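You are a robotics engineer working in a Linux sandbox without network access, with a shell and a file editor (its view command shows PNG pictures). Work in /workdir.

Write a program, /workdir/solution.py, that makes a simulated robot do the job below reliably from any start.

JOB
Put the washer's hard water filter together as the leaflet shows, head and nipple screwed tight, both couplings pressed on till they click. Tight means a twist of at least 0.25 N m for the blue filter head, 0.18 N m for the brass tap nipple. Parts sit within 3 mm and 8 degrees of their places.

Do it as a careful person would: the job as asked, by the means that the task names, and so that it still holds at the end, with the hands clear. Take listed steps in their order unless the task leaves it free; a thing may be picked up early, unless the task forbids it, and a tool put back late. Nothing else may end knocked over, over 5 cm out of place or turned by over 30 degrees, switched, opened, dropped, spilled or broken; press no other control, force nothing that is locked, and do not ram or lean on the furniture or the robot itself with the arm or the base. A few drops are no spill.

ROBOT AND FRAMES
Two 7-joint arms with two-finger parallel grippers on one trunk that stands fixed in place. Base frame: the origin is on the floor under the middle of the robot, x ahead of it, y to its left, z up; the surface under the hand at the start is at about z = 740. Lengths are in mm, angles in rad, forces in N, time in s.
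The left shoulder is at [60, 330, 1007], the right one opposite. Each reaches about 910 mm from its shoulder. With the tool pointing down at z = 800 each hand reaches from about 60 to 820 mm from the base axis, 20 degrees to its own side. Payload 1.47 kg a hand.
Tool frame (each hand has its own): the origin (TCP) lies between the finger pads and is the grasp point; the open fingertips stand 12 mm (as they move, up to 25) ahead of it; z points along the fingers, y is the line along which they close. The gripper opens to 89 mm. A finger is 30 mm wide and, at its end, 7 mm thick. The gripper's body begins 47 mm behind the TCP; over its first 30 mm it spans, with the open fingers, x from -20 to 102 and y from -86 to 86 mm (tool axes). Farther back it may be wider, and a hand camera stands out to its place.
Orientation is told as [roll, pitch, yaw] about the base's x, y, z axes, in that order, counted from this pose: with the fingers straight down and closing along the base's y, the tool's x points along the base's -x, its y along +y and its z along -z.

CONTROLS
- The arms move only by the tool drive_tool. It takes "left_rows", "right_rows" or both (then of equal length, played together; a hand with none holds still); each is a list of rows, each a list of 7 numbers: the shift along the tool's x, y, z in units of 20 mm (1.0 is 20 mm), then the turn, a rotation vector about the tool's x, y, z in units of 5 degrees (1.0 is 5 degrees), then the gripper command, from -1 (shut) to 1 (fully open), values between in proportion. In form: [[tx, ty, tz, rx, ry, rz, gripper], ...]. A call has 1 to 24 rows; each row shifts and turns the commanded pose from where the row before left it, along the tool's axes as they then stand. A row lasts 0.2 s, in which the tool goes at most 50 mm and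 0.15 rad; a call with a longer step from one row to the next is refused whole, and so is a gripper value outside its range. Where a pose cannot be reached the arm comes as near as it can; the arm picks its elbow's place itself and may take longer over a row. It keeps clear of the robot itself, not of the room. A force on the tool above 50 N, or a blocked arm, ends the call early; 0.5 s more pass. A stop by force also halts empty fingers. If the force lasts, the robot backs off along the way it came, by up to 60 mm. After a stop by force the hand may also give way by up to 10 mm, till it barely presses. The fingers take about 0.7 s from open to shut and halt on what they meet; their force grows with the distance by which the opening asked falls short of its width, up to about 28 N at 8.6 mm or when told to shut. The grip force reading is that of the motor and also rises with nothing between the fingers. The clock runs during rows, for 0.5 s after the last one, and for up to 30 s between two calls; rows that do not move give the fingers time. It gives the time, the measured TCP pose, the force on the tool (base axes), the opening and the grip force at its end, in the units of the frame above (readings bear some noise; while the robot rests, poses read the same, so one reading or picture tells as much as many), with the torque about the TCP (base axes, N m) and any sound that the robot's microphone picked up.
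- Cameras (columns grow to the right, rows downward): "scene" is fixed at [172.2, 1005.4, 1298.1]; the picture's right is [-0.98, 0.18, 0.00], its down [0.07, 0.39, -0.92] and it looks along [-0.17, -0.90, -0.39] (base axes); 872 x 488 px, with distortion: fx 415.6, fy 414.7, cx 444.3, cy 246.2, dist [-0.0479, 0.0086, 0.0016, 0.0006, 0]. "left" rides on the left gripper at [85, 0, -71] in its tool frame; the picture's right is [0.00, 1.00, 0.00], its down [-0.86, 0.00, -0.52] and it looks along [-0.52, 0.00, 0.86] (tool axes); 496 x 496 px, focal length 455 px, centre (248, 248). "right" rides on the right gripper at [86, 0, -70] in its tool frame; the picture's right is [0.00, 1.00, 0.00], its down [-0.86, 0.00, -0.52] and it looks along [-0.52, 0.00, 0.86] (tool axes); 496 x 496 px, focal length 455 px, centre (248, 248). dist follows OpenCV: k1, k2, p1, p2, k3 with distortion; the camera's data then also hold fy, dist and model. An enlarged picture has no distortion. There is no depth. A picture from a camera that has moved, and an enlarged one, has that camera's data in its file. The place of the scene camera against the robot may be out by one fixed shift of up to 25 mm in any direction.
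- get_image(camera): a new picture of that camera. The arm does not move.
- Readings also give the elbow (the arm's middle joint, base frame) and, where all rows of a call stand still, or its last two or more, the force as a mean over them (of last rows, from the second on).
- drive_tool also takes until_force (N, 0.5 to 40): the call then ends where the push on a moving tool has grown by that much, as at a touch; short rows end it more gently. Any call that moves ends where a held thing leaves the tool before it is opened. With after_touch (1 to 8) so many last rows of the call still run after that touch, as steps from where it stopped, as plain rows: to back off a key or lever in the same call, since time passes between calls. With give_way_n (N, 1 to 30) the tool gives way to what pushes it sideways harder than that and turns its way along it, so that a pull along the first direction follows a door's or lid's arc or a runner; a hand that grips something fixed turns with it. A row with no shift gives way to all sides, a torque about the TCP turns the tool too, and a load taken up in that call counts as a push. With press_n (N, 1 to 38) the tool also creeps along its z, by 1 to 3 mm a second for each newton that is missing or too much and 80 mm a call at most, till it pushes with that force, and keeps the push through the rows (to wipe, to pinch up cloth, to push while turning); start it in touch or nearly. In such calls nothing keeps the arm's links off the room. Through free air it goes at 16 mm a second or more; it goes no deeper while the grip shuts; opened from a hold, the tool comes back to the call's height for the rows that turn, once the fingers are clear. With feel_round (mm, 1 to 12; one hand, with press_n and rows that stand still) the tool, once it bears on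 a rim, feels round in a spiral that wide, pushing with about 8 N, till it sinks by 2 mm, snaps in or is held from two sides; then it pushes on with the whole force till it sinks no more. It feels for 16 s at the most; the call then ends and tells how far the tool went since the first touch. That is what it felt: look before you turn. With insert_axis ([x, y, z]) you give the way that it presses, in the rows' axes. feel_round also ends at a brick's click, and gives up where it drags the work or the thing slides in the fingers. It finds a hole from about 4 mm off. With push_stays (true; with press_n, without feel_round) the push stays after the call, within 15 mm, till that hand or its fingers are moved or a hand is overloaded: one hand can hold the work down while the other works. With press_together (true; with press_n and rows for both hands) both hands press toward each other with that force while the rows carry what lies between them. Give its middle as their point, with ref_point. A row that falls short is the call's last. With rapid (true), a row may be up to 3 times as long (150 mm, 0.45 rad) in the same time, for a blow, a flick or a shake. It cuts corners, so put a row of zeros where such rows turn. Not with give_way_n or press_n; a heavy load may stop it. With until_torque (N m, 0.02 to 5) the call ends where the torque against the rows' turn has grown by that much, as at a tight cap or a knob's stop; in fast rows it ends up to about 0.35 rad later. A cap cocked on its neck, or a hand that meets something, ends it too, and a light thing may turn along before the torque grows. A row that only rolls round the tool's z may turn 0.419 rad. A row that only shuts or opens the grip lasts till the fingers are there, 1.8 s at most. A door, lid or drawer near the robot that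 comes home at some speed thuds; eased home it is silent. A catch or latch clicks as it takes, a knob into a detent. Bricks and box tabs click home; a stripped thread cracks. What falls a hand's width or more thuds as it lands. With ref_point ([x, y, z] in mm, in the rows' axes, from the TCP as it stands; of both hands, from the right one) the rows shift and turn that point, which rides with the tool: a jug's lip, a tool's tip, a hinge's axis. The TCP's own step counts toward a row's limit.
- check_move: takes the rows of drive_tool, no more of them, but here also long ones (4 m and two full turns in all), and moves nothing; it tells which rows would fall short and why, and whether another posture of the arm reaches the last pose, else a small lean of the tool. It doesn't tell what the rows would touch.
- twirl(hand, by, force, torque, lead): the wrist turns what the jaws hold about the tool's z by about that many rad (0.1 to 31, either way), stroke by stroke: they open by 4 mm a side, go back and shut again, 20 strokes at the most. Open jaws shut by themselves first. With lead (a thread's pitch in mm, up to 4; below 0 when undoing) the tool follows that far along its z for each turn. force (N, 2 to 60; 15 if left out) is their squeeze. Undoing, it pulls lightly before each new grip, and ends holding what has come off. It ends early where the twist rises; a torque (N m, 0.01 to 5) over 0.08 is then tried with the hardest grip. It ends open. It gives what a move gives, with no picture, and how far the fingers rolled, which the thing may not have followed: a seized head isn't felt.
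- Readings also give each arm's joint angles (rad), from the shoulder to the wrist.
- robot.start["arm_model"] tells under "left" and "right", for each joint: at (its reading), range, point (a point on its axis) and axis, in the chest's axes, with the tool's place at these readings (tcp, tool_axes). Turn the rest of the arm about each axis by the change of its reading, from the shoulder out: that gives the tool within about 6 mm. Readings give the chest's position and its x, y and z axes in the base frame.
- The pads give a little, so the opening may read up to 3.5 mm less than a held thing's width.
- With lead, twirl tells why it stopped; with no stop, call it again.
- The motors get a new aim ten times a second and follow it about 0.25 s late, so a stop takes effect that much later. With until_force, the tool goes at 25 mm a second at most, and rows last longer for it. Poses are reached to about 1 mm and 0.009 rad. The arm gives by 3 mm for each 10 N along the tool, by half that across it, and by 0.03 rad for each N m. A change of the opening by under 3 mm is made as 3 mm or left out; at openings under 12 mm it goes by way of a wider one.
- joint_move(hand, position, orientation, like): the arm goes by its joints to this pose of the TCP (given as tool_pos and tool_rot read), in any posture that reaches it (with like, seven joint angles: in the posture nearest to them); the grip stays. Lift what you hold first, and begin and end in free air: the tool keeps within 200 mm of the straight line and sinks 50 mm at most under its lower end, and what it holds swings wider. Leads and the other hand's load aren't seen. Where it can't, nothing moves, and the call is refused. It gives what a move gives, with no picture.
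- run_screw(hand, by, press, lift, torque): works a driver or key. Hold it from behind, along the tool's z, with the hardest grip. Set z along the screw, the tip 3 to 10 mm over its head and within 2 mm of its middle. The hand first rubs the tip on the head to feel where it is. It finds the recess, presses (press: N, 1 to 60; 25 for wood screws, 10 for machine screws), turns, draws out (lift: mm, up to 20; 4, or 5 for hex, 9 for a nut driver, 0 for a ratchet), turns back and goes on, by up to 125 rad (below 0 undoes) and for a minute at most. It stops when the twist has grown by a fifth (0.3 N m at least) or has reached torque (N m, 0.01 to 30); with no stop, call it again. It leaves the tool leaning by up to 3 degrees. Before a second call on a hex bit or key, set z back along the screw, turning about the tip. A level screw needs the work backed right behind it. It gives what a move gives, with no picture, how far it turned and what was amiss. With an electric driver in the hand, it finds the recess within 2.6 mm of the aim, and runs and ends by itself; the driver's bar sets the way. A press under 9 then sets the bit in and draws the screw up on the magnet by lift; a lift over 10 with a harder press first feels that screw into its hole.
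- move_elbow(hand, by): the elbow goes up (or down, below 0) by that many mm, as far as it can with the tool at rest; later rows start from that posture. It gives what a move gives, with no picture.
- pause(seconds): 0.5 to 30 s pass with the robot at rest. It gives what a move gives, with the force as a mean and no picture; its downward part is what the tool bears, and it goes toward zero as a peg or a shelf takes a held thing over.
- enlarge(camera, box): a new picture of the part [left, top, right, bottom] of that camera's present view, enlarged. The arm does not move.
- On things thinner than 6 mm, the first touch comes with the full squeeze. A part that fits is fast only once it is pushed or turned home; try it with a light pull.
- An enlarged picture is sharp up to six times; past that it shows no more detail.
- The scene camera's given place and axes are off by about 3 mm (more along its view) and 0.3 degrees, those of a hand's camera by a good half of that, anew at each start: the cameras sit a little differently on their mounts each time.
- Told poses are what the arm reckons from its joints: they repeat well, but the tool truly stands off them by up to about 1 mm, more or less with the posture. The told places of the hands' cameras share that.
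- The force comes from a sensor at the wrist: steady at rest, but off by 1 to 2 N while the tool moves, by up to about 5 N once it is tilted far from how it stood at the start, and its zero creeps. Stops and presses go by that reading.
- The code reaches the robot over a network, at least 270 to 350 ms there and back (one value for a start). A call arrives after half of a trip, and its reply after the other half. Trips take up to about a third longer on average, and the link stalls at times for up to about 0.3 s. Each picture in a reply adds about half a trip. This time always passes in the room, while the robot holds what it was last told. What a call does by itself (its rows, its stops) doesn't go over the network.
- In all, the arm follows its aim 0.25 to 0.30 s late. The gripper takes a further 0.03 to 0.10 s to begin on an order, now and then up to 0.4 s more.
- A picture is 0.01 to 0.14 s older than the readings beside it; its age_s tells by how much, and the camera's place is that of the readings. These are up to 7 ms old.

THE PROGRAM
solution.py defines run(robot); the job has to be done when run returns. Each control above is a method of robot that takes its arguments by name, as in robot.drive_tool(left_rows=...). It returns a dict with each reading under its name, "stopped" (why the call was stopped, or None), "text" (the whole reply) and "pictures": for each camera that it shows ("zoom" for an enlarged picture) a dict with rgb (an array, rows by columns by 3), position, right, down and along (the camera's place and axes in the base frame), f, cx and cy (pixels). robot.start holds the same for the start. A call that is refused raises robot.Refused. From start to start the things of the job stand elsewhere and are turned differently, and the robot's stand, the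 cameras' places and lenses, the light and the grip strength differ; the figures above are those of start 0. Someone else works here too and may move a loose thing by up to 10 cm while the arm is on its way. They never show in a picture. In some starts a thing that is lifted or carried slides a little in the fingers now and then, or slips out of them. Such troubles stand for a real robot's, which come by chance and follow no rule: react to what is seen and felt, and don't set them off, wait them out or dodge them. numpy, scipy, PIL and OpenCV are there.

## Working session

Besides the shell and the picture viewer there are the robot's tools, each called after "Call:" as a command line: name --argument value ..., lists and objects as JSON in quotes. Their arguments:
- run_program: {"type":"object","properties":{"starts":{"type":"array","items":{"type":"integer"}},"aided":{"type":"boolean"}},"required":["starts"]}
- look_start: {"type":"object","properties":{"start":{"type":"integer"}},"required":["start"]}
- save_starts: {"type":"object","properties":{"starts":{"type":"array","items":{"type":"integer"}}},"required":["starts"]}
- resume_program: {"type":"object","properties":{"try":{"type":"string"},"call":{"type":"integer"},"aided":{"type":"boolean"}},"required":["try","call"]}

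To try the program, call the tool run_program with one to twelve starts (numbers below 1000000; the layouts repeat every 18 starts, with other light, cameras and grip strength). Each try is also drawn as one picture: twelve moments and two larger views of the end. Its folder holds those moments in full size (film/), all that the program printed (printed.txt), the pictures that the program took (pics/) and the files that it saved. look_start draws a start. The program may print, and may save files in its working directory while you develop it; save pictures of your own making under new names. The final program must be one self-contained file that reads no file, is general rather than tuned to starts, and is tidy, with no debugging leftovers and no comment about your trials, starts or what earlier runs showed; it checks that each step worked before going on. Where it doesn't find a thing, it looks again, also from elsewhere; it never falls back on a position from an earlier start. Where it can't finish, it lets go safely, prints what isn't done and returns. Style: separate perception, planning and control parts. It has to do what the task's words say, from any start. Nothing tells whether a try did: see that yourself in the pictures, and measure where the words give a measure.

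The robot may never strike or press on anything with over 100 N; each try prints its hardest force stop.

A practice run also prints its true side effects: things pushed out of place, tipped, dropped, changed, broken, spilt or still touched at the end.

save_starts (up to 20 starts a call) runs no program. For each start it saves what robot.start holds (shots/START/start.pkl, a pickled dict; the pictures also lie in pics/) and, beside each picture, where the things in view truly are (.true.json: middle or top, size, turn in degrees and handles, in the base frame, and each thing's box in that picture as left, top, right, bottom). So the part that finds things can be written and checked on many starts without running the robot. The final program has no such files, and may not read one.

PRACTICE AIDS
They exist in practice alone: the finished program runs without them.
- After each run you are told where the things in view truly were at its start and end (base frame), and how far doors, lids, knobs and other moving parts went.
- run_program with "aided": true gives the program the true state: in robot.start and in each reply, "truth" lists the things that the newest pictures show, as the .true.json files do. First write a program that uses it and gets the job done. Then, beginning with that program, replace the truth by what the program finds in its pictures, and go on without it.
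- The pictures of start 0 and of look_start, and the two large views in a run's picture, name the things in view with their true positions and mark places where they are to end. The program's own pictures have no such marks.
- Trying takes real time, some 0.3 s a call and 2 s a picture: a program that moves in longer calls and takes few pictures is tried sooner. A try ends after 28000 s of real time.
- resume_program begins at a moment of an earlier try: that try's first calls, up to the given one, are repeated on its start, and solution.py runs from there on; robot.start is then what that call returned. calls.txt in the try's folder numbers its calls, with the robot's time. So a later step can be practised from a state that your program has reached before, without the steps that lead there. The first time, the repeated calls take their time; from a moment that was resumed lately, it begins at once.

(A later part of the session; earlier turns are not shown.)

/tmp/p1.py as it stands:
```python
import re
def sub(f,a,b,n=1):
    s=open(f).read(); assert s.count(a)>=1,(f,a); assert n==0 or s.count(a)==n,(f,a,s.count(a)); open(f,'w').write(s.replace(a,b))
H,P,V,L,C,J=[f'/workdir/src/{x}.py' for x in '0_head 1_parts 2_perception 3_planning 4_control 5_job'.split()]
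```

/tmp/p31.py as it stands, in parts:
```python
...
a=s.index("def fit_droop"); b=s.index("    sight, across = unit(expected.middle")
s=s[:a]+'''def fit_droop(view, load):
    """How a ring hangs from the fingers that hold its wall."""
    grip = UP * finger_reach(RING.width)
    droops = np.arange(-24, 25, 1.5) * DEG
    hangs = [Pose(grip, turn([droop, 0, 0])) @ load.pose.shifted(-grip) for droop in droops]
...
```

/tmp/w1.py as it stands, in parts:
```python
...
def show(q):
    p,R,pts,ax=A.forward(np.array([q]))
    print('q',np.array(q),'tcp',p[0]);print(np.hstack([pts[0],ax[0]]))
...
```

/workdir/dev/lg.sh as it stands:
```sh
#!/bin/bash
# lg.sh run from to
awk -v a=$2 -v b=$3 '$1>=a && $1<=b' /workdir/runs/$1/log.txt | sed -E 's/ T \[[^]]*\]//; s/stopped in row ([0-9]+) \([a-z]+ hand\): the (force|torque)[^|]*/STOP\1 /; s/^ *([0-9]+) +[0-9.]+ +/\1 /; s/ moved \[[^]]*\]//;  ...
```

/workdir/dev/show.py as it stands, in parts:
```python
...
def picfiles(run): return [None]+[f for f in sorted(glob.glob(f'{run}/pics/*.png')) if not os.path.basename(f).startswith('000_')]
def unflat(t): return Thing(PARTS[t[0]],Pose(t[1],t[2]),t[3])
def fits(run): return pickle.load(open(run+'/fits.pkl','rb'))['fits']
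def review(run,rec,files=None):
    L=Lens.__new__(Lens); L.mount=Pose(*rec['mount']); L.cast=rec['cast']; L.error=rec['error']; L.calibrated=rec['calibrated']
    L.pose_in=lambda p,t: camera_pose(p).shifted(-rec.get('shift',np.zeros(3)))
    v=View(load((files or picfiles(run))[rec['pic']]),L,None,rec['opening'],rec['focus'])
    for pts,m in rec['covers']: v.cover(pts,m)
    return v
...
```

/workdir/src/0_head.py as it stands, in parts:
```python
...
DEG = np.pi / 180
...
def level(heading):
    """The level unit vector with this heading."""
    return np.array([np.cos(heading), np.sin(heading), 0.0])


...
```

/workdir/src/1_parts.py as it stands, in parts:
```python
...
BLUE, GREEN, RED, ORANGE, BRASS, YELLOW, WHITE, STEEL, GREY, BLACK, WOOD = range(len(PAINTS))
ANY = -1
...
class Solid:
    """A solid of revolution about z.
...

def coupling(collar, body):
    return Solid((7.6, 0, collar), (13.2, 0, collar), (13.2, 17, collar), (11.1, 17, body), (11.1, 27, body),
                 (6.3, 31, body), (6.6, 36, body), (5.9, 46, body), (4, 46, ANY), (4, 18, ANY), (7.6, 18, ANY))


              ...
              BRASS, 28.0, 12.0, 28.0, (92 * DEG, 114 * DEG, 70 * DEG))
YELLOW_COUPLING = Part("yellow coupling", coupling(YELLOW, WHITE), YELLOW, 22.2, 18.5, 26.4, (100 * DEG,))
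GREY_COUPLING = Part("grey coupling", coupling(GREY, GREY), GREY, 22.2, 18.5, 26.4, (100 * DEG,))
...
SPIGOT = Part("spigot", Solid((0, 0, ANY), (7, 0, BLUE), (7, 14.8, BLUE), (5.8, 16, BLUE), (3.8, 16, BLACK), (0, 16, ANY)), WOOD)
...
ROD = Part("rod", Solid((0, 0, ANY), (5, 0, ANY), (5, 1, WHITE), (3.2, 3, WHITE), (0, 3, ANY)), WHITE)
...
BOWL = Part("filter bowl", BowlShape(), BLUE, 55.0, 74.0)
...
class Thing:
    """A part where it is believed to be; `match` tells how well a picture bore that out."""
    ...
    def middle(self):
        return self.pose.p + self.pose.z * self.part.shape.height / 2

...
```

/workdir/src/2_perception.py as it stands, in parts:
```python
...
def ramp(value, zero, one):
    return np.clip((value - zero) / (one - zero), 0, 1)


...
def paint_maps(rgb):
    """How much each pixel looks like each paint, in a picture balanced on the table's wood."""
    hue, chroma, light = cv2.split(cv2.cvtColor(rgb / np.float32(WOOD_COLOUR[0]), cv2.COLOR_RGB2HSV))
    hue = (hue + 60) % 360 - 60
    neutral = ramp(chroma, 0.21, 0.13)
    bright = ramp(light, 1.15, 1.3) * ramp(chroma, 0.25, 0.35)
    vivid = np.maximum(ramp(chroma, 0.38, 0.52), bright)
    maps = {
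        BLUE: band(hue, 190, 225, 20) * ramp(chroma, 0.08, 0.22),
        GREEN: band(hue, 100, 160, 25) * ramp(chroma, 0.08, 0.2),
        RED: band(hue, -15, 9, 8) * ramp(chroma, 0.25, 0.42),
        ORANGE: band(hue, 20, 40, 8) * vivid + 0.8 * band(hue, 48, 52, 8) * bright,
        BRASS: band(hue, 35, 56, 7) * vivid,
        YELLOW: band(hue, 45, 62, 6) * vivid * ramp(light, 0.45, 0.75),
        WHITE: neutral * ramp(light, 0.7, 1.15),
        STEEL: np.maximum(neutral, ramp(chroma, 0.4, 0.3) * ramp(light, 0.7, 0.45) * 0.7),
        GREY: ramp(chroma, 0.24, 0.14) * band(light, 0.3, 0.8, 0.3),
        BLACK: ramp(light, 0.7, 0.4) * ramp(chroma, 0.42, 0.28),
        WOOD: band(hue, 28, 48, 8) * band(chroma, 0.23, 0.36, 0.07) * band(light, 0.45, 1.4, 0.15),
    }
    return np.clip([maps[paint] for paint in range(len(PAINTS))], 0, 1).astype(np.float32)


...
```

```bash
cd /workdir; python3 dev/show.py 029_start46 93 95 97 96 -n -s 300; cat dev/pt.py; grep -h "yellow coupling m" runs/029*/log.txt | awk '{print $3, $7}' | sort | uniq -c | awk '{printf "%s:%s(%s) ", $2,$3,$1}'
```

```text
import json,glob,time,sys
from PIL import Image
for f in ('0_head','1_parts','2_perception'): exec(compile(open(f'/workdir/src/{f}.py').read(),f,'exec'))
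np.set_printoptions(precision=2,suppress=True,linewidth=180)
def load(path):
    d=json.load(open(path.replace('.png','.json')))
    d={k:(np.array(v,float) if isinstance(v,list) else v) for k,v in d.items()}
    d['rgb']=np.array(Image.open(path).convert('RGB')); return d
_a=np.array([-.518,0,.855]); _a/=np.linalg.norm(_a); _r=np.array([0,1.,0])
MOUNT=Pose(np.array([85.,0,-71]),np.column_stack([_r,np.cross(_a,_r),_a]))
def mklens(path):
    p=load(path); L=Lens(p,camera_pose(p)@MOUNT.inverse()); L.learn_cast(p); return L
def mkview(path,focus=None,opening=89,lens=None):
    p=load(path); cam=camera_pose(p); L=lens or mklens(path)
    if focus is None: focus=cam.p+cam.z*(750-cam.p[2])/cam.z[2]
    return View(p,L,cam@MOUNT.inverse(),opening,focus)
TN={'steel strainer':STRAINER,'white pleated cartridge':WHITE_CARTRIDGE,'green divider':DIVIDER,'orange descaler cartridge':ORANGE_CARTRIDGE,'black sealing ring':RING,'blue filter head':HEAD,'red screen washer':WASHER,'brass tap nipple':NIPPLE,'yellow hose coupling':YELLOW_COUPLING,'grey hose coupling':GREY_COUPLING,'clear filter bowl':BOWL}
def centre(t): return t.middle+(20*t.pose.R[:,0] if t.part is BOWL else 0)
def overlay(v,things,k=1):
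    im=cv2.resize(np.clip(v.rgb*.9,0,255).astype(np.uint8),None,fx=k,fy=k,interpolation=cv2.INTER_CUBIC)
    for t in things:
        f=t.part.shape.features(t.pose,v.eye)
        for p in (v.project(f.edges)+.5)*k-.5: cv2.circle(im,(int(round(p[0])),int(round(p[1]))),0,(255,0,255),-1)
    return im
fit_height:m0.46(1) fit_height:m0.52(1) fit_height:m0.57(2) fit_height:m0.58(1) fit_height:m0.60(1) fit_height:m0.65(1) fit_height:m0.66(1) fit_height:m0.74(2) fit_in_hand:m0.15(4) fit_in_hand:m0.16(2) fit_in_hand:m0.28(2) fit_in_hand:m0.32(2) fit_in_hand:m0.36(4) fit_in_hand:m0.37(3) fit_in_hand:m0.38(2) fit_in_hand:m0.39(1) fit_in_hand:m0.40(1) fit_in_hand:m0.41(1) fit_in_hand:m0.42(1) fit_in_hand:m0.43(2) fit_in_hand:m0.46(1) fit_in_hand:m0.47(2) fit_in_hand:m0.48(1) fit_in_hand:m0.49(1) fit_in_hand:m0.50(1) fit_in_hand:m0.51(2) fit_in_hand:m0.53(1) fit_in_hand:m0.55(1) fit_in_hand:m0.58(1) fit_in_hand:m0.59(1) identify:m0.38(1) identify:m0.39(1) identify:m0.41(1) identify:m0.49(1) identify:m0.50(1) identify:m0.67(1) identify:m0.73(1) identify:m0.75(1) identify:m0.76(1) identify:m0.80(1) identify:m0.81(1) identify:m0.82(5) identify:m0.83(1) recheck:m0.29(2) recheck:m0.30(1) recheck:m0.31(2) recheck:m0.32(1) recheck:m0.35(1) recheck:m0.43(1) recheck:m0.46(1) recheck:m0.48(1) recheck:m0.64(1) recheck:m0.66(1) recheck:m0.67(2) recheck:m0.68(1) recheck:m0.70(1) recheck:m0.71(1) recheck:m0.72(1) recheck:m0.74(1) recheck:m0.75(1) recheck:m0.77(3) recheck:m0.78(2) recheck:m0.79(2) recheck:m0.80(1) recheck:m0.81(2) recheck:m0.83(1) recheck:m0.86(1) 
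```

View /tmp/a.png

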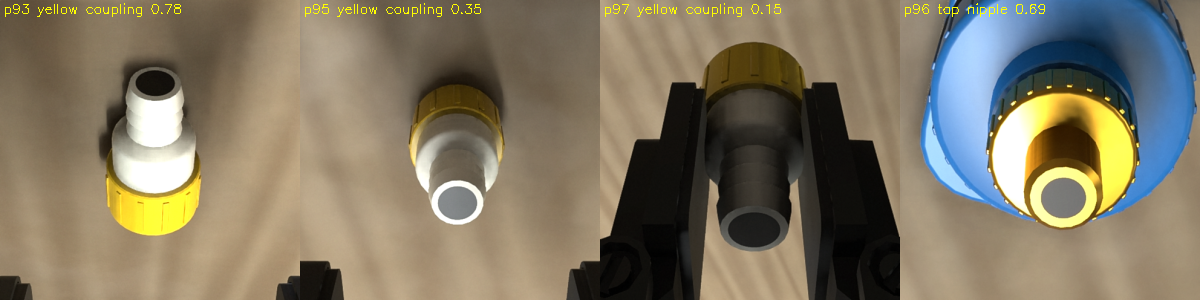

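```bash
cd /workdir; cat > dev/stats.py <<'E'
import sys; sys.argv=sys.argv[:1]+sys.argv[1:]
src=open('/workdir/dev/show.py').read().split("if __name__")[0]; exec(src)
from collections import defaultdict
def recs(pats):
    for pat in pats:
        for run in sorted(glob.glob(f'/workdir/runs/{pat}')):
            if not os.path.exists(run+'/fits.pkl'): continue
            F=picfiles(run)
            for r in fits(run): yield run,F,r
def err_of(v,r,out):
    t=r['truth']
    if not t: return None
    w=Thing(out.part,v.tool@out.pose) if r['fn']=='fit_in_hand' else out
    c=np.array(t['centre'],float)
    if out.part in (BOWL,ROD,SPIGOT):
        c=c+(36 if out.part is SPIGOT else -20)*level(t['yaw']*DEG); c[2]=w.middle[2]
    return w.middle-c
if __name__=='__main__':
    S=defaultdict(list)
    for run,F,r in recs(sys.argv[1:]):
        o=unflat(r['out']); t=r['truth']
        if not t: continue
        if r['fn']!='fit_in_hand':
            e=err_of(None,r,o)
            if np.linalg.norm(e)>5: continue
        S[o.part.name,r['fn'],'up' if r['fn']=='fit_in_hand' and t['tilt']<30 or r['fn']!='fit_in_hand' and o.tilt<.5 else 'ly'].append((round(o.match,2),run[-2:],r['pic']))
    for k in sorted(S):
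        v=sorted(S[k]); print(*k,len(v),'med',v[len(v)//2][0],'low',' '.join(f'{a}/{b}p{c}' for a,b,c in v[:3]))
E
python3 dev/stats.py '024_*' '029_*'
```

```text
filter bowl identify up 25 med 0.78 low 0.42/31p7 0.7/44p4 0.71/32p4
filter bowl recheck up 289 med 0.69 low 0.35/41p67 0.41/45p110 0.46/48p101
filter head fit_height up 40 med 0.74 low 0.69/33p64 0.7/32p67 0.7/46p68
filter head fit_in_hand up 20 med 0.64 low 0.6/33p62 0.6/45p63 0.61/38p61
filter head fit_landmark up 77 med 0.79 low 0.44/34p72 0.54/37p67 0.68/40p80
filter head identify up 22 med 0.83 low 0.37/46p12 0.41/48p16 0.48/45p9
filter head recheck up 21 med 0.81 low 0.78/54p60 0.79/32p59 0.79/34p66
green divider fit_in_hand up 20 med 0.51 low 0.45/36p42 0.48/31p53 0.48/35p56
green divider identify up 19 med 0.84 low 0.7/32p6 0.81/43p3 0.82/35p3
green divider recheck up 20 med 0.84 low 0.78/45p46 0.79/34p49 0.82/39p35
grey coupling fit_height up 15 med 0.58 low 0.35/40p109 0.42/31p123 0.53/33p118
grey coupling fit_in_hand ly 23 med 0.54 low 0.36/38p134 0.44/38p147 0.45/48p96
grey coupling fit_in_hand up 38 med 0.46 low 0.35/38p158 0.36/38p103 0.36/38p161
grey coupling identify ly 28 med 0.66 low 0.42/45p10 0.57/31p14 0.58/39p15
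grey coupling identify up 1 med 0.56 low 0.56/34p102
grey coupling recheck ly 24 med 0.74 low 0.61/47p98 0.62/38p146 0.65/38p133
grey coupling recheck up 20 med 0.61 low 0.57/39p94 0.57/54p98 0.58/33p113
orange cartridge fit_in_hand up 20 med 0.7 low 0.5/31p58 0.57/41p53 0.62/44p48
orange cartridge identify up 21 med 0.91 low 0.6/34p7 0.8/36p2 0.89/34p12
orange cartridge recheck up 20 med 0.89 low 0.83/43p48 0.86/35p59 0.86/48p48
rod fit_landmark up 363 med 0.78 low 0.05/41p66 0.26/46p34 0.34/33p47
screen washer fit_in_hand up 21 med 0.39 low 0.29/38p70 0.33/37p72 0.36/54p71
screen washer identify up 20 med 0.81 low 0.62/48p14 0.76/47p11 0.78/40p19
screen washer recheck up 20 med 0.83 low 0.78/39p64 0.8/47p69 0.81/31p77
sealing ring fit_caught up 12 med 0.62 low 0.49/38p56 0.5/41p60 0.54/37p56
sealing ring fit_height up 28 med 0.48 low 0.32/38p56 0.4/37p54 0.41/31p65
sealing ring fit_in_hand up 20 med 0.56 low 0.38/34p61 0.46/39p52 0.47/37p52
sealing ring identify up 17 med 0.77 low 0.75/34p5 0.76/36p5 0.77/38p7
sealing ring recheck up 21 med 0.78 low 0.72/37p49 0.72/42p60 0.74/46p53
spigot fit_landmark up 38 med 0.67 low 0.63/35p111 0.64/37p106 0.64/56p95
steel strainer fit_in_hand up 20 med 0.43 low 0.36/44p33 0.37/45p33 0.39/36p32
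steel strainer identify up 21 med 0.82 low 0.59/40p5 0.62/39p7 0.67/36p4
steel strainer recheck up 20 med 0.76 low 0.62/42p36 0.63/46p26 0.64/36p30
tap nipple fit_height up 39 med 0.72 low 0.65/34p90 0.65/37p91 0.65/46p90
tap nipple fit_in_hand ly 23 med 0.68 low 0.55/32p74 0.61/54p75 0.62/40p72
tap nipple fit_in_hand up 18 med 0.69 low 0.55/38p77 0.58/32p79 0.58/33p82
tap nipple fit_landmark up 59 med 0.78 low 0.49/34p88 0.65/33p97 0.68/33p105
tap nipple identify ly 22 med 0.72 low 0.5/38p9 0.56/56p10 0.65/54p18
tap nipple recheck ly 23 med 0.76 low 0.68/54p74 0.71/37p75 0.71/54p76
tap nipple recheck up 18 med 0.79 low 0.71/47p76 0.76/48p79 0.77/35p87
white cartridge fit_in_hand up 22 med 0.44 low 0.25/42p47 0.28/54p40 0.28/54p42
white cartridge identify up 20 med 0.84 low 0.71/43p4 0.73/42p13 0.74/42p44
white cartridge recheck up 21 med 0.83 low 0.7/42p45 0.76/31p46 0.76/43p38
yellow coupling fit_height up 17 med 0.62 low 0.46/44p93 0.52/39p89 0.55/38p94
yellow coupling fit_in_hand ly 25 med 0.41 low 0.27/38p85 0.28/32p87 0.28/56p81
yellow coupling fit_in_hand up 38 med 0.36 low 0.15/46p97 0.15/46p100 0.15/46p103
yellow coupling identify ly 20 med 0.81 low 0.43/32p17 0.49/45p8 0.73/42p17
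yellow coupling identify up 2 med 0.6 low 0.5/39p84 0.6/33p93
yellow coupling recheck ly 27 med 0.77 low 0.66/38p84 0.68/56p80 0.71/31p95
yellow coupling recheck up 25 med 0.48 low 0.29/46p101 0.29/54p89 0.3/46p107
```

```bash
cd /workdir; cat > dev/ab.py <<'E'
"""ab.py 'filter expr' runs...: rerun recorded fits with the current source"""
exec(open('/workdir/dev/stats.py').read().split("if __name__")[0])
S=defaultdict(list)
for run,F,r in recs(sys.argv[2:]):
    name,fn,old=r['out'][0],r['fn'],r['out'][3]
    if not r['truth'] or not eval(sys.argv[1]): continue
    v=review(run,r,F); o=globals()[fn](v,unflat(r['thing']),*r['args'])
    e0,e=err_of(v,r,unflat(r['out'])),err_of(v,r,o)
    if np.linalg.norm(e0)>5 or o.part.name!=name:
        print('  other',run[-11:],r['pic'],fn,name,f'{old:.2f} ->',o.part.name,f'{o.match:.2f}',e0.round(1),e.round(1)); continue
    S[name,fn,'up' if r['truth']['tilt']<30 else 'ly'].append((round(o.match,2),run[-2:],r['pic'],old,np.linalg.norm(e0),np.linalg.norm(e)))
for k in sorted(S):
    v=sorted(S[k]); a=np.array([x[3:] for x in v])
    print(*k,len(v),f'med {np.median(a[:,0]):.2f}->',v[len(v)//2][0],f'min {a[:,0].min():.2f}->',' '.join(f'{x[0]}/{x[1]}p{x[2]}' for x in v[:3]),f'err {a[:,1].mean():.2f}/{a[:,1].max():.1f} -> {a[:,2].mean():.2f}/{a[:,2].max():.1f}')
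E
cat > /tmp/e.py <<'E'
exec(open('/tmp/p1.py').read())
sub(P,'''def coupling(collar, body):
    return Solid((7.6, 0, collar), (13.2, 0, collar), (13.2, 17, collar), (11.1, 17, body), (11.1, 27, body),
                 (6.3, 31, body), (6.6, 36, body), (5.9, 46, body), (4, 46, ANY), (4, 18, ANY), (7.6, 18, ANY))''','''def coupling(collar, body):
    return Solid((7.6, 0, collar), (13.2, 0, collar), (13.2, 17, collar), (11.1, 17, body), (11.1, 27, body),
                 (6.3, 31, body), (6.6, 36, body), (5.9, 46, body), (4, 46, ANY), (4, 18, ANY), (7.6, 18, ANY))''')
sub(P,'coupling(YELLOW, WHITE)','coupling(YELLOW, STEEL)')
sub(V,'vivid * ramp(light, 0.45, 0.75),','vivid * ramp(light, 0.15, 0.6),')
E
python3 /tmp/e.py; time python3 dev/ab.py "'yellow' in name or (fn=='identify' and name in ('grey coupling','tap nipple'))" '024_*' '029_*'
```

```text
Traceback (most recent call last):
  File "/workdir/dev/ab.py", line 2, in <module>
    exec(open('/workdir/dev/stats.py').read().split("if __name__")[0])
    ~~~~^^^^^^^^^^^^^^^^^^^^^^^^^^^^^^^^^^^^^^^^^^^^^^^^^^^^^^^^^^^^^^
  File "<string>", line 2
    src=open('/workdir/dev/show.py').read().split("
                                                  ^
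SyntaxError: unterminated string literal (detected at line 2)

real	0m0.091s
user	0m0.078s
sys	0m0.013s
```

```bash
cd /workdir; sed -i 's|.read().split("if __name__")\[0\])|.read().rsplit("if __name__",1)[0])|' dev/ab.py; time python3 dev/ab.py "'yellow' in name or (fn=='identify' and name in ('grey coupling','tap nipple'))" '024_*' '029_*'
```

```text
  other 024_start32 7 identify tap nipple 0.44 -> tap nipple 0.44 [-7.4  5.5  1.9] [-7.4  5.5  1.9]
  other 029_start40 112 identify grey coupling 0.50 -> yellow coupling 0.51 [  4.6   1.5 -12. ] [  4.6   1.5 -12. ]
  other 029_start41 8 identify tap nipple 0.48 -> tap nipple 0.48 [96.1 88.5 -0.1] [96.1 88.5 -0.1]
  other 029_start42 20 identify yellow coupling 0.39 -> yellow coupling 0.42 [135.6   7.4  -0. ] [132.8 -20.4  -0. ]
  other 029_start45 12 identify yellow coupling 0.41 -> yellow coupling 0.41 [326.8 241.6  -0.1] [326.8 241.6  -0.1]
  other 029_start46 15 identify yellow coupling 0.67 -> yellow coupling 0.70 [-4.4  5.4 -0. ] [-4.4  5.4 -0. ]
  other 029_start46 16 identify tap nipple 0.72 -> tap nipple 0.72 [-2.4  5.3  0. ] [-2.4  5.3  0. ]
  other 029_start47 15 identify yellow coupling 0.38 -> grey coupling 0.38 [268.1  97.   -0. ] [258.   80.6  -0. ]
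  other 029_start48 12 identify yellow coupling 0.82 -> yellow coupling 0.82 [ 3.7  3.9 -0.1] [ 3.7  3.9 -0.1]
grey coupling identify ly 28 med 0.66-> 0.66 min 0.42-> 0.42/45p10 0.57/31p14 0.58/39p15 err 2.32/4.7 -> 2.32/4.7
grey coupling identify up 1 med 0.56-> 0.56 min 0.56-> 0.56/34p102 err 1.44/1.4 -> 1.44/1.4
tap nipple identify ly 22 med 0.72-> 0.72 min 0.50-> 0.5/38p9 0.56/56p10 0.65/54p18 err 2.57/4.7 -> 2.57/4.7
yellow coupling fit_height up 17 med 0.62-> 0.7 min 0.46-> 0.53/39p89 0.57/38p94 0.57/54p95 err 1.12/2.0 -> 1.12/2.0
yellow coupling fit_in_hand ly 25 med 0.41-> 0.56 min 0.27-> 0.32/32p87 0.39/38p85 0.41/37p93 err 1.13/3.4 -> 1.15/3.4
yellow coupling fit_in_hand up 38 med 0.35-> 0.52 min 0.15-> 0.41/42p94 0.47/46p97 0.47/46p100 err 0.91/2.0 -> 0.93/2.0
yellow coupling identify ly 20 med 0.81-> 0.81 min 0.43-> 0.43/32p17 0.49/45p8 0.75/42p17 err 2.41/4.4 -> 2.41/4.4
yellow coupling identify up 2 med 0.55-> 0.7 min 0.50-> 0.54/39p84 0.7/33p93 err 1.13/1.9 -> 1.13/1.9
yellow coupling recheck ly 27 med 0.77-> 0.78 min 0.66-> 0.68/38p84 0.71/56p80 0.72/54p87 err 0.88/2.1 -> 0.89/2.1
yellow coupling recheck up 25 med 0.48-> 0.53 min 0.29-> 0.36/54p89 0.48/35p98 0.49/33p91 err 0.79/1.5 -> 0.80/1.5
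real	1m55.624s
user	1m55.170s
sys	0m0.340s
```

```bash
cd /workdir; sed -i 's/YELLOW: band(hue, 45, 62, 6)/YELLOW: band(hue, 41, 62, 6)/' src/2_perception.py; python3 dev/ab.py "'yellow' in name and fn!='identify' and r['truth']['tilt']<30" '024_*' '029_*';  python3 dev/show.py 029_start54 89 024_start35 98 029_start42 47 024_start38 70 -s 300
```

```text
yellow coupling fit_height up 17 med 0.62-> 0.71 min 0.46-> 0.59/39p89 0.61/38p94 0.63/54p95 err 1.12/2.0 -> 1.12/2.0
yellow coupling fit_in_hand up 38 med 0.35-> 0.55 min 0.15-> 0.5/42p94 0.51/46p97 0.51/46p100 err 0.91/2.0 -> 0.93/2.0
yellow coupling recheck up 25 med 0.48-> 0.61 min 0.29-> 0.47/54p89 0.55/46p107 0.56/46p101 err 0.79/1.5 -> 0.80/1.5
```

View /tmp/a.png

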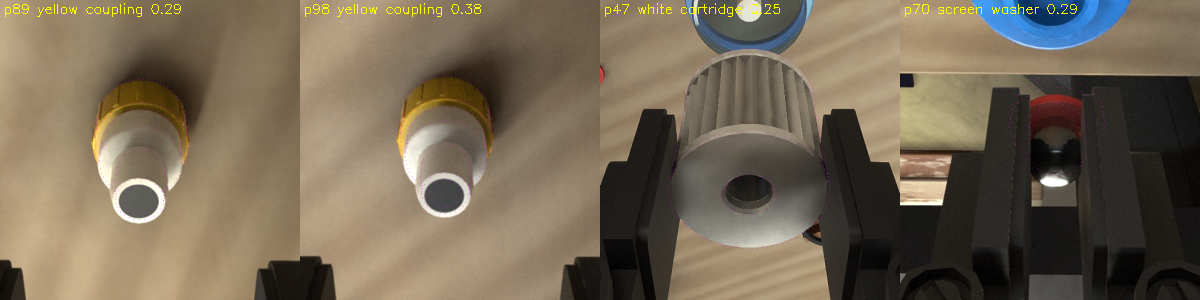

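```bash
cd /workdir; W=190 dev/lg.sh 029_start41 160 215; echo; W=190 dev/lg.sh 029_start47 148 190
```

```text
160 R rows1 g5 [729.9, -22.1, 776.8] h120 l10 F [0.1, 0.2, 0.4] o 7.9 
161 R rows3 g5 [729.9, -21.6, 804.9] h120 l10 F [0.0, 0.0, 0.5] o 7.9 
161 SEAT right sealing ring
162 R joint [518.0, 30.6, 928.6] h121 l0 dq0.06 F [-0.1, -0.3, -0.3] o 7.9 
163 fit_landmark p57 rod m0.86 at [539.2 40.6 840.3] tilt 0.0 h76 err [ 1. -1. 0.] true tilt 0 yaw 76.0
164 fit_in_hand p58 sealing ring m0.56 at [538.4 41.6 905.1] tilt 2.9 h1 err [ 1.4 -0.4 1.1] true tilt 6
165 R rows5 g5 f6 [526.2, 32.9, 881.5] h121 l9 F [0.3, 0.3, 0.0] o 7.9 
166 R rows1 g5 [527.0, 32.6, 881.2] h121 l9 F [0.3, 0.0, -0.1] o 7.9 
167 R rows8 g5 f3.5 [526.2, 33.0, 872.2] h121 l9 F [0.6, 0.3, 0.2] o 7.9 
168 R rows6 g5 [520.0, 28.7, 871.8] h121 l9 F [1.3, 0.4, -0.3] o 7.9 
169 R rows10 g5 f3.5 [516.9, 26.6, 867.1] h121 l1 F [-0.2, 0.3, 0.5] o 7.9 stopped in row 10 
170 R rows1 g20 [516.9, 27.5, 867.1] h121 l0 F [0.1, -0.1, 0.3] o 19.7 
171 R rows7 g20 [516.6, 27.1, 942.5] h121 l0 F [0.4, 0.3, -0.2] o 19.7 
171 INSPECT sealing ring
172 R rows1 g89 [516.6, 27.0, 942.2] h121 l0 F [0.4, 0.5, 0.0] o 88.8 
173 R joint [451.5, 100.4, 932.9] h146 l24 dq0.04 F [0.2, -0.2, 0.5] o 88.8 
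174 recheck p59 filter bowl m0.66 at [537.3 37.8 791. ] tilt 0.0 h74 err [ 1.8 -2. 0. ] true tilt 0 yaw 74.0
175 fit_height p60 sealing ring m0.43 at [537.1 37.5 837.4] tilt 0.7 h74 err [ 1.1 -1.5 1.4] true tilt 12
175 fit_caught p60 sealing ring m0.50 at [534.9 39.6 840.4] tilt 10.0 h60 err [-1.1 0.6 4.4] true tilt 12
175 TAKE_OFF sealing ring sealing ring@[534.9 39.6 840.4] t10 h60
176 L rows1 g21 [260.4, 529.7, 1080.2] h-50 l0 F [0.6, 0.5, 0.3] o 20.9 
177 R joint [280.9, -365.3, 1080.6] h80 l0 dq0.03 F [0.2, 0.1, 0.0] o 88.8 
178 L joint [518.1, 24.0, 942.6] h-45 l0 dq0.03 F [0.0, 0.4, 0.1] o 20.9 
179 L rows1 g21 [518.2, 22.7, 927.9] h-45 l0 F [0.6, 0.2, 0.6] o 20.9 
180 L rows10 g21 f5 [518.2, 22.9, 867.4] h-45 l0 F [0.5, 0.4, 0.3] o 20.9 
181 L rows1 g5 [518.2, 23.0, 867.6] h-45 l0 F [0.5, 0.4, 0.5] o 3.6 
181 TROUBLE Trouble the fingers missed the sealing ring
181 MAKE_SAFE
182 L rows6 g5 f15 [518.4, 22.9, 923.5] h-45 l0 F [0.7, 0.3, 0.4] o 3.6 
182 FIT sealing ring
182 INSPECT sealing ring
183 L rows1 g89 [518.4, 22.8, 923.1] h-45 l0 F [0.3, 0.1, 0.4] o 88.8 
184 L joint [432.0, 20.6, 934.1] h-171 l24 dq0.14 F [0.3, 0.3, 0.1] o 88.8 
185 recheck p61 filter bowl m0.65 at [533.9 39.9 791. ] tilt 0.0 h76 err [-0.3 0.3 0. ] true tilt 0 yaw 76.0
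186 fit_height p62 sealing ring m0.48 at [533.9 40. 828.1] tilt 0.4 h76 err [0.9 0. 0.1] true tilt 0
186 fit_caught p62 sealing ring m0.39 at [530.8 38.7 836.7] tilt 18.6 h150 err [-2.2 -1.3 8.7] true tilt 0
186 FIT filter head
186 STATION_BOWL
186 TAKE right filter head cost 0.6
187 R rows1 g73 [280.6, -365.2, 1080.4] h80 l0 F [0.1, 0.0, 0.1] o 72.7 
188 L joint [259.5, 530.0, 1079.8] h-50 l0 dq0.05 F [0.8, 0.2, 0.2] o 88.8 
189 R joint [618.5, -39.7, 840.9] h-90 l0 dq0.03 F [0.4, -0.3, 0.2] o 72.7 
190 recheck p63 filter head m0.84 at [615.1 -42.5 755.5] tilt 0.0 h0 err [ 0.1 -1.5 0.5] true tilt 0
191 R rows1 g73 [615.7, -42.6, 825.9] h-90 l0 F [-0.1, 0.0, -0.2] o 72.7 
192 R rows10 g73 f5 [615.6, -42.3, 766.2] h-90 l0 F [0.2, 0.3, 0.2] o 72.7 
193 R rows1 g44 [615.6, -42.3, 766.2] h-90 l0 F [0.2, 0.6, 0.2] o 54.5 
194 R rows3 g44 [615.9, -42.7, 793.8] h-90 l0 F [-0.1, 0.1, -0.7] o 54.5 
194 SEAT right filter head
195 R joint [616.5, -42.7, 875.5] h-90 l0 dq0.00 F [-0.1, 0.0, -0.2] o 54.5 
196 R joint [534.6, 40.0, 930.2] h-89 l0 dq0.04 F [0.3, 0.0, -0.8] o 54.5 
197 fit_landmark p64 rod m0.81 at [534.5 38.4 840.3] tilt 0.0 h76 err [ 0.3 -1.2 0. ] true tilt 0 yaw 76.0
198 fit_in_hand p65 filter head m0.63 at [534.9 39.6 920. ] tilt 0.3 h1 err [ 0.9 -1.4 -0. ] true tilt 0
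199 R rows6 g44 f6 [534.8, 39.0, 873.0] h-89 l0 F [-0.3, 0.2, 0.0] o 54.0 
200 R rows1 g44 [534.8, 39.0, 873.2] h-89 l0 F [-0.2, -0.1, -0.2] o 54.0 
201 R rows7 g44 f3.5 [535.1, 39.5, 871.9] h-89 l0 F [-0.2, 0.3, 0.6] o 54.0 stopped in row 5 (
202 R rows3 g44 [534.4, 38.7, 930.4] h-89 l0 F [0.2, 0.2, -3.0] o 54.0 
203 fit_landmark p66 rod m0.05 at [532.8 42.5 840.3] tilt 0.0 h76 err [-2.4 2.9 0. ] true tilt 1 yaw 76.0
204 recheck p67 filter bowl m0.35 at [538.8 42.4 791. ] tilt 0.0 h75 err [3.6 2.8 0. ] true tilt 1 yaw 76.0
204 TROUBLE Trouble the filter bowl is not where it was
204 MAKE_SAFE
205 R rows6 g44 f15 [534.1, 38.7, 985.5] h-89 l0 F [0.3, -0.1, -2.7] o 54.0 
206 R joint [468.5, 38.6, 1030.8] h180 l11 dq0.01 F [0.4, 0.2, -3.2] o 54.0 
208 identify p69 filter bowl m0.35 at [452.5 58.3 791. ] tilt 0.0 h-104 err [ 0.8 20.2 0. ] true tilt 12 yaw -15.0
209 R joint [279.8, -364.7, 1079.5] h80 l0 dq0.03 F [0.5, 0.7, -2.8] o 54.0 
210 L joint [348.5, 117.4, 1171.8] h-175 l7 dq0.01 F [0.6, 0.3, 0.7] o 88.8 
212 L joint [260.2, 530.0, 1079.7] h-50 l0 dq0.05 F [0.5, 0.1, 0.1] o 88.8 
213 R joint [329.0, -116.4, 1171.4] h175 l7 dq0.00 F [0.4, 0.0, -3.1] o 54.0 
215 R joint [309.0, -333.1, 1171.9] h150 l7 dq0.01 F [0.4, -0.1, -2.8] o 54.0 

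148 L joint [557.1, -25.1, 834.9] h-0 l0 dq0.00 F [0.1, -0.3, 0.1] o 8.7 
149 L joint [440.4, 15.8, 929.0] h-0 l0 dq0.03 F [-0.1, -0.1, -0.2] o 8.7 
150 fit_landmark p52 rod m0.88 at [441. 39.2 840.3] tilt 0.0 h74 err [-0.5 0.4 0. ] true tilt 0 yaw 74.0
151 fit_in_hand p53 sealing ring m0.57 at [440.8 39.4 907.2] tilt 1.4 h-1 err [-0.2 0.4 0.2] true tilt 1
152 L rows5 g5 f6 [440.9, 26.7, 881.7] h-1 l14 F [0.0, 0.1, 0.0] o 8.7 
153 L rows7 g5 f3.5 [440.8, 27.0, 871.9] h-1 l14 F [0.7, 0.1, 0.2] o 8.7 
154 L rows6 g5 [440.5, 19.4, 872.8] h-1 l14 F [0.3, 1.1, -0.1] o 8.7 
155 L rows10 g5 f3.5 [441.0, 15.6, 867.9] h-0 l7 F [0.0, 1.0, 0.9] o 8.7 stopped in row 8 (
156 L rows1 g21 [440.7, 16.2, 867.8] h-0 l6 F [0.3, 0.0, 0.2] o 20.7 
157 L rows7 g21 [441.1, 24.3, 942.3] h-0 l6 F [0.3, -0.1, 0.0] o 20.7 
157 INSPECT sealing ring
158 L rows1 g89 [441.1, 24.7, 942.0] h-0 l6 F [0.2, 0.3, -0.2] o 88.8 
159 L joint [335.4, 49.2, 933.6] h174 l24 dq0.01 F [0.2, 0.3, 0.4] o 88.8 
160 recheck p54 filter bowl m0.63 at [441.1 36. 791. ] tilt 0.0 h73 err [-0.1 -0.9 0. ] true tilt 0 yaw 73.0
161 fit_height p55 sealing ring m0.49 at [441. 35.8 828.9] tilt 0.3 h73 err [-1. -0.2 0.9] true tilt 0
161 fit_caught p55 sealing ring m0.50 at [440.9 35.8 836.8] tilt 21.7 h180 err [-1.1 -0.2 8.8] true tilt 0
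161 TAKE_OFF sealing ring sealing ring@[440.9 35.8 836.8] t22 h180
162 L rows1 g21 [335.4, 49.2, 933.6] h174 l24 F [-0.1, 0.2, 0.3] o 20.7 
163 L joint [464.2, 36.1, 942.7] h-90 l0 dq0.06 F [0.4, -0.2, -0.2] o 20.7 
164 L rows1 g21 [464.3, 35.8, 927.9] h-90 l0 F [0.6, 0.3, 0.0] o 20.7 
165 L rows10 g21 f5 [463.4, 35.8, 867.4] h-90 l0 F [0.5, 0.4, 0.0] o 20.7 
166 L rows1 g5 [463.3, 35.8, 867.4] h-90 l0 F [0.5, 0.5, 0.2] o 5.3 
166 TROUBLE Trouble the fingers missed the sealing ring
166 MAKE_SAFE
167 L rows6 g5 f15 [463.9, 35.9, 923.0] h-90 l0 F [0.6, 0.1, 0.2] o 5.3 
167 FIT sealing ring
167 INSPECT sealing ring
168 L rows1 g89 [463.8, 36.0, 922.6] h-90 l0 F [0.8, 0.2, 0.2] o 88.8 
169 L joint [335.0, 47.8, 933.7] h174 l24 dq0.02 F [0.3, 0.0, 0.2] o 88.8 
170 recheck p56 filter bowl m0.64 at [441.1 36.1 791. ] tilt 0.0 h74 err [-0. -0.7 0. ] true tilt 0 yaw 73.0
171 fit_height p57 sealing ring m0.49 at [441. 35.9 828.7] tilt 0.3 h74 err [-1. -0.1 0.7] true tilt 0
171 fit_caught p57 sealing ring m0.49 at [440.5 36.1 836.7] tilt 21.5 h180 err [-1.5 0.1 8.7] true tilt 0
171 TAKE_OFF sealing ring sealing ring@[440.5 36.1 836.7] t22 h180
172 L rows1 g21 [335.0, 47.8, 933.6] h174 l24 F [0.4, 0.2, 0.1] o 20.5 
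173 L joint [463.5, 36.0, 942.2] h-90 l0 dq0.04 F [0.9, 0.4, 0.1] o 20.5 
174 L rows1 g21 [463.3, 36.1, 927.1] h-90 l0 F [-0.1, 0.0, 0.5] o 20.5 
175 L rows10 g21 f5 [463.4, 36.0, 867.4] h-90 l0 F [0.2, 0.4, 0.3] o 20.5 
176 L rows1 g5 [463.4, 36.0, 867.6] h-90 l0 F [-0.1, 0.2, 0.4] o 5.3 
176 TROUBLE Trouble the fingers missed the sealing ring
176 MAKE_SAFE
177 L rows6 g5 f15 [463.3, 36.5, 922.9] h-90 l0 F [0.4, -0.1, 0.0] o 5.3 
177 FIT sealing ring
177 INSPECT sealing ring
178 L rows1 g89 [463.3, 36.5, 922.6] h-90 l0 F [0.2, 0.0, 0.3] o 88.8 
179 L joint [407.1, 137.1, 933.0] h108 l24 dq0.01 F [0.3, 0.4, -0.1] o 88.8 
180 recheck p58 filter bowl m0.63 at [440.8 35.9 791. ] tilt 0.0 h73 err [-0.3 -1. 0. ] true tilt 0 yaw 73.0
181 fit_height p59 sealing ring m0.49 at [441.2 36.2 829.3] tilt 0.4 h73 err [-0.8 0.2 1.3] true tilt 0
181 fit_caught p59 sealing ring m0.39 at [440.9 36.2 836.7] tilt 19.2 h150 err [-1.1 0.2 8.7] true tilt 0
181 FIT filter head
181 STATION_BOWL
181 TAKE right filter head cost 1.6
182 R rows1 g73 [280.0, -365.3, 1080.0] h80 l0 F [0.1, 0.5, 0.0] o 72.5 
183 L joint [259.8, 529.9, 1080.2] h-50 l0 dq0.05 F [0.3, 0.3, -0.2] o 88.8 
184 R joint [556.3, -412.7, 840.3] h90 l0 dq0.02 F [0.0, 0.4, -0.1] o 72.5 
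185 recheck p60 filter head m0.81 at [ 554.5 -413. 755.5] tilt 0.0 h0 err [-0.5 0. 0.5] true tilt 0
186 R rows1 g73 [554.3, -412.9, 825.9] h90 l0 F [0.3, 0.3, -0.1] o 72.5 
187 R rows10 g73 f5 [554.7, -412.4, 765.9] h90 l0 F [0.4, 0.8, 0.2] o 72.5 
188 R rows1 g44 [554.7, -412.4, 766.1] h90 l0 F [0.5, 0.7, 0.3] o 54.7 
189 R rows3 g44 [554.8, -413.6, 793.8] h90 l0 F [0.3, 0.4, -0.5] o 54.7 
189 SEAT right filter head
190 R joint [440.7, 36.5, 930.3] h88 l0 dq0.01 F [0.3, 0.8, -0.3] o 54.7 
```

```bash
cd /workdir; for d in runs/024_* runs/029_*; do grep -A12 "SEAT .* filter head" $d/log.txt | grep -m1 "f3.5" | sed -E 's/ T \[[^]]*\]//' | cut -c1-130 | sed "s|^|${d: -2}|"; done;  for d in runs/024_* runs/029_*; do grep -A12 "SEAT .* tap nipple" $d/log.txt | grep -m1 -A1 "f3.5" | sed -E 's/ T \[[^]]*\]//' | cut -c1-130 | head -1 | sed "s|^|${d: -2}|"; done; sed -n 200,204p runs/029_start41/calls.txt | cut -c1-600; python3 dev/show.py 029_start47 55 59 029_start41 60 62 64 65 66 -n -s 400
```

```text
31 213  430.2     L rows7 g44 f3.5 [403.7, 122.4, 865.4] h-164 l0 F [0.0, 0.2, 0.2] o 54.3 stopped in row 7 (
32 185  364.1     R rows7 g44 f3.5 [435.5, 87.2, 865.9] h151 l1 F [0.8, -0.3, 0.2] o 54.7 stopped in row 7 (
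33 187  353.0     L rows7 g44 f3.5 [438.7, 76.9, 866.0] h-105 l1 F [0.0, -0.6, -0.3] o 54.9 stopped in row 7 (
34 216  418.6     L rows7 g44 f3.5 [339.5, 181.6, 866.8] h29 l1 F [-0.1, 0.0, 0.6] o 54.9 
35 221  436.7     R rows7 g44 f3.5 [442.5, -39.3, 866.0] h89 l1 F [0.0, 0.9, 0.5] o 54.5 stopped in row 7 (
36 185  359.9     R rows7 g44 f3.5 [499.4, 41.0, 866.4] h0 l1 F [0.1, -0.4, 0.1] o 54.7 stopped in row 7 (
37 208  401.6     L rows7 g44 f3.5 [440.3, -37.9, 866.0] h-105 l1 F [-1.1, -1.2, 2.1] o 54.4 
38 201  360.0     R rows7 g44 f3.5 [443.3, 120.8, 865.7] h1 l0 F [0.4, 0.8, 0.4] o 54.9 stopped in row 7 (
39 173  325.9     L rows7 g44 f3.5 [358.3, 18.7, 866.2] h77 l0 F [-0.8, 0.0, -0.2] o 54.4 stopped in row 7 (
40 191  382.1     R rows7 g44 f3.5 [518.7, 58.3, 866.3] h108 l0 F [-0.2, -0.2, 0.2] o 54.8 stopped in row 7 (
41 201  383.9     R rows7 g44 f3.5 [535.1, 39.5, 871.9] h-89 l0 F [-0.2, 0.3, 0.6] o 54.0 stopped in row 5 (
42 197  379.2     R rows7 g44 f3.5 [476.2, 62.2, 865.9] h29 l0 F [-0.1, 0.0, 0.1] o 54.7 stopped in row 7 (
43 180  372.9     L rows7 g44 f3.5 [438.3, -60.2, 865.4] h44 l0 F [0.0, 0.4, 0.2] o 54.3 stopped in row 7 (
44 176  345.0     R rows7 g44 f3.5 [496.0, -123.2, 865.5] h1 l0 F [1.4, 0.2, 0.6] o 55.0 stopped in row 7 (
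45 191  359.8     R rows7 g44 f3.5 [383.8, 173.2, 865.3] h3 l0 F [0.1, 0.1, 0.9] o 54.4 stopped in row 7 (
46 181  346.1     R rows7 g44 f3.5 [421.2, -135.6, 865.8] h-5 l0 F [-0.8, -0.7, 2.4] o 54.7 
47 195  380.5     R rows7 g44 f3.5 [440.0, 36.5, 866.1] h88 l0 F [0.0, 0.6, 0.5] o 54.7 stopped in row 7 (
48 191  393.8     L rows7 g44 f3.5 [440.2, 143.1, 865.6] h1 l0 F [-0.6, 0.3, 0.9] o 54.7 stopped in row 7 (
54 187  365.2     R rows7 g44 f3.5 [496.9, 37.4, 865.9] h-2 l1 F [-0.1, -0.7, 0.3] o 54.7 stopped in row 7 (
56 170  317.5     R rows7 g44 f3.5 [442.4, 119.0, 866.4] h0 l0 F [-0.3, -0.5, 0.4] o 54.8 stopped in row 7 (
31 292  655.7     R rows7 g17 f3.5 [402.0, 122.3, 895.8] h-14 l1 F [-0.4, -0.6, 0.9] o 27.7 
32 278  629.7     L rows7 g17 f3.5 [433.7, 89.2, 897.1] h0 l0 F [-0.1, 0.2, -2.7] o 27.5 stopped in row 7 (
33 285  622.3     L rows7 g17 f3.5 [437.8, 78.4, 895.1] h1 l0 F [-1.9, -0.6, 0.0] o 27.6 
34 293  649.1     R rows7 g17 f3.5 [338.1, 173.6, 894.8] h75 l0 F [-0.6, -0.5, 0.3] o 27.6 
35 299  667.3     R rows7 g17 f3.5 [442.9, -39.2, 895.3] h-92 l1 F [-0.7, -0.1, 2.0] o 27.5 
37 294  656.0     R rows7 g17 f3.5 [439.0, -38.4, 895.7] h-103 l1 F [0.2, -1.6, 2.0] o 27.6 
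38 281  582.7     L rows7 g17 f3.5 [444.8, 118.7, 895.6] h1 l0 F [0.4, -0.5, -3.5] o 27.6 stopped in row 7 (
39 255  576.8     R rows7 g17 f3.5 [357.5, 19.4, 895.2] h-88 l0 F [-0.9, 0.1, 0.1] o 27.5 stopped in row 7 (
40 296  669.9     R rows7 g17 f3.5 [518.5, 59.0, 895.7] h-42 l0 F [-0.6, 0.7, -0.3] o 27.5 
42 279  612.3     R rows7 g17 f3.5 [475.2, 62.6, 894.9] h104 l0 F [-0.7, -0.3, 0.3] o 27.6 
43 261  619.1     R rows7 g17 f3.5 [438.5, -59.9, 897.6] h-2 l0 F [-0.5, 0.0, 0.2] o 27.5 stopped in row 7 (
44 262  589.6     R rows7 g17 f3.5 [495.3, -123.3, 895.3] h0 l0 F [1.0, -0.1, 0.5] o 27.7 stops so far: 1
45 271  604.9     L rows7 g17 f3.5 [384.9, 172.4, 897.5] h3 l0 F [-0.3, 0.1, 0.8] o 27.5 stopped in row 7 (
46 278  620.2     R rows7 g17 f3.5 [422.2, -135.3, 897.2] h56 l0 F [-0.2, -1.0, 0.0] o 27.5 stops so far: 1 | stopped in row 7 (
47 275  618.2     R rows7 g17 f3.5 [439.4, 37.2, 895.4] h-92 l0 F [-0.1, 0.0, -1.5] o 27.1 
48 278  641.2     R rows7 g17 f3.5 [440.0, 144.9, 895.9] h0 l0 F [0.0, -0.1, -2.7] o 27.5 stopped in row 7 (
54 281  634.0     L rows7 g17 f3.5 [497.5, 35.9, 895.6] h-1 l0 F [-1.3, 0.6, -0.3] o 27.6 
56 248  543.6     L rows7 g17 f3.5 [442.4, 119.2, 894.8] h-1 l0 F [-1.3, 0.9, 0.7] o 27.5 
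200 382.0 s drive_tool
201 383.9 s drive_tool
202 385.3 s drive_tool
203 385.6 s enlarge
204 386.1 s enlarge
```

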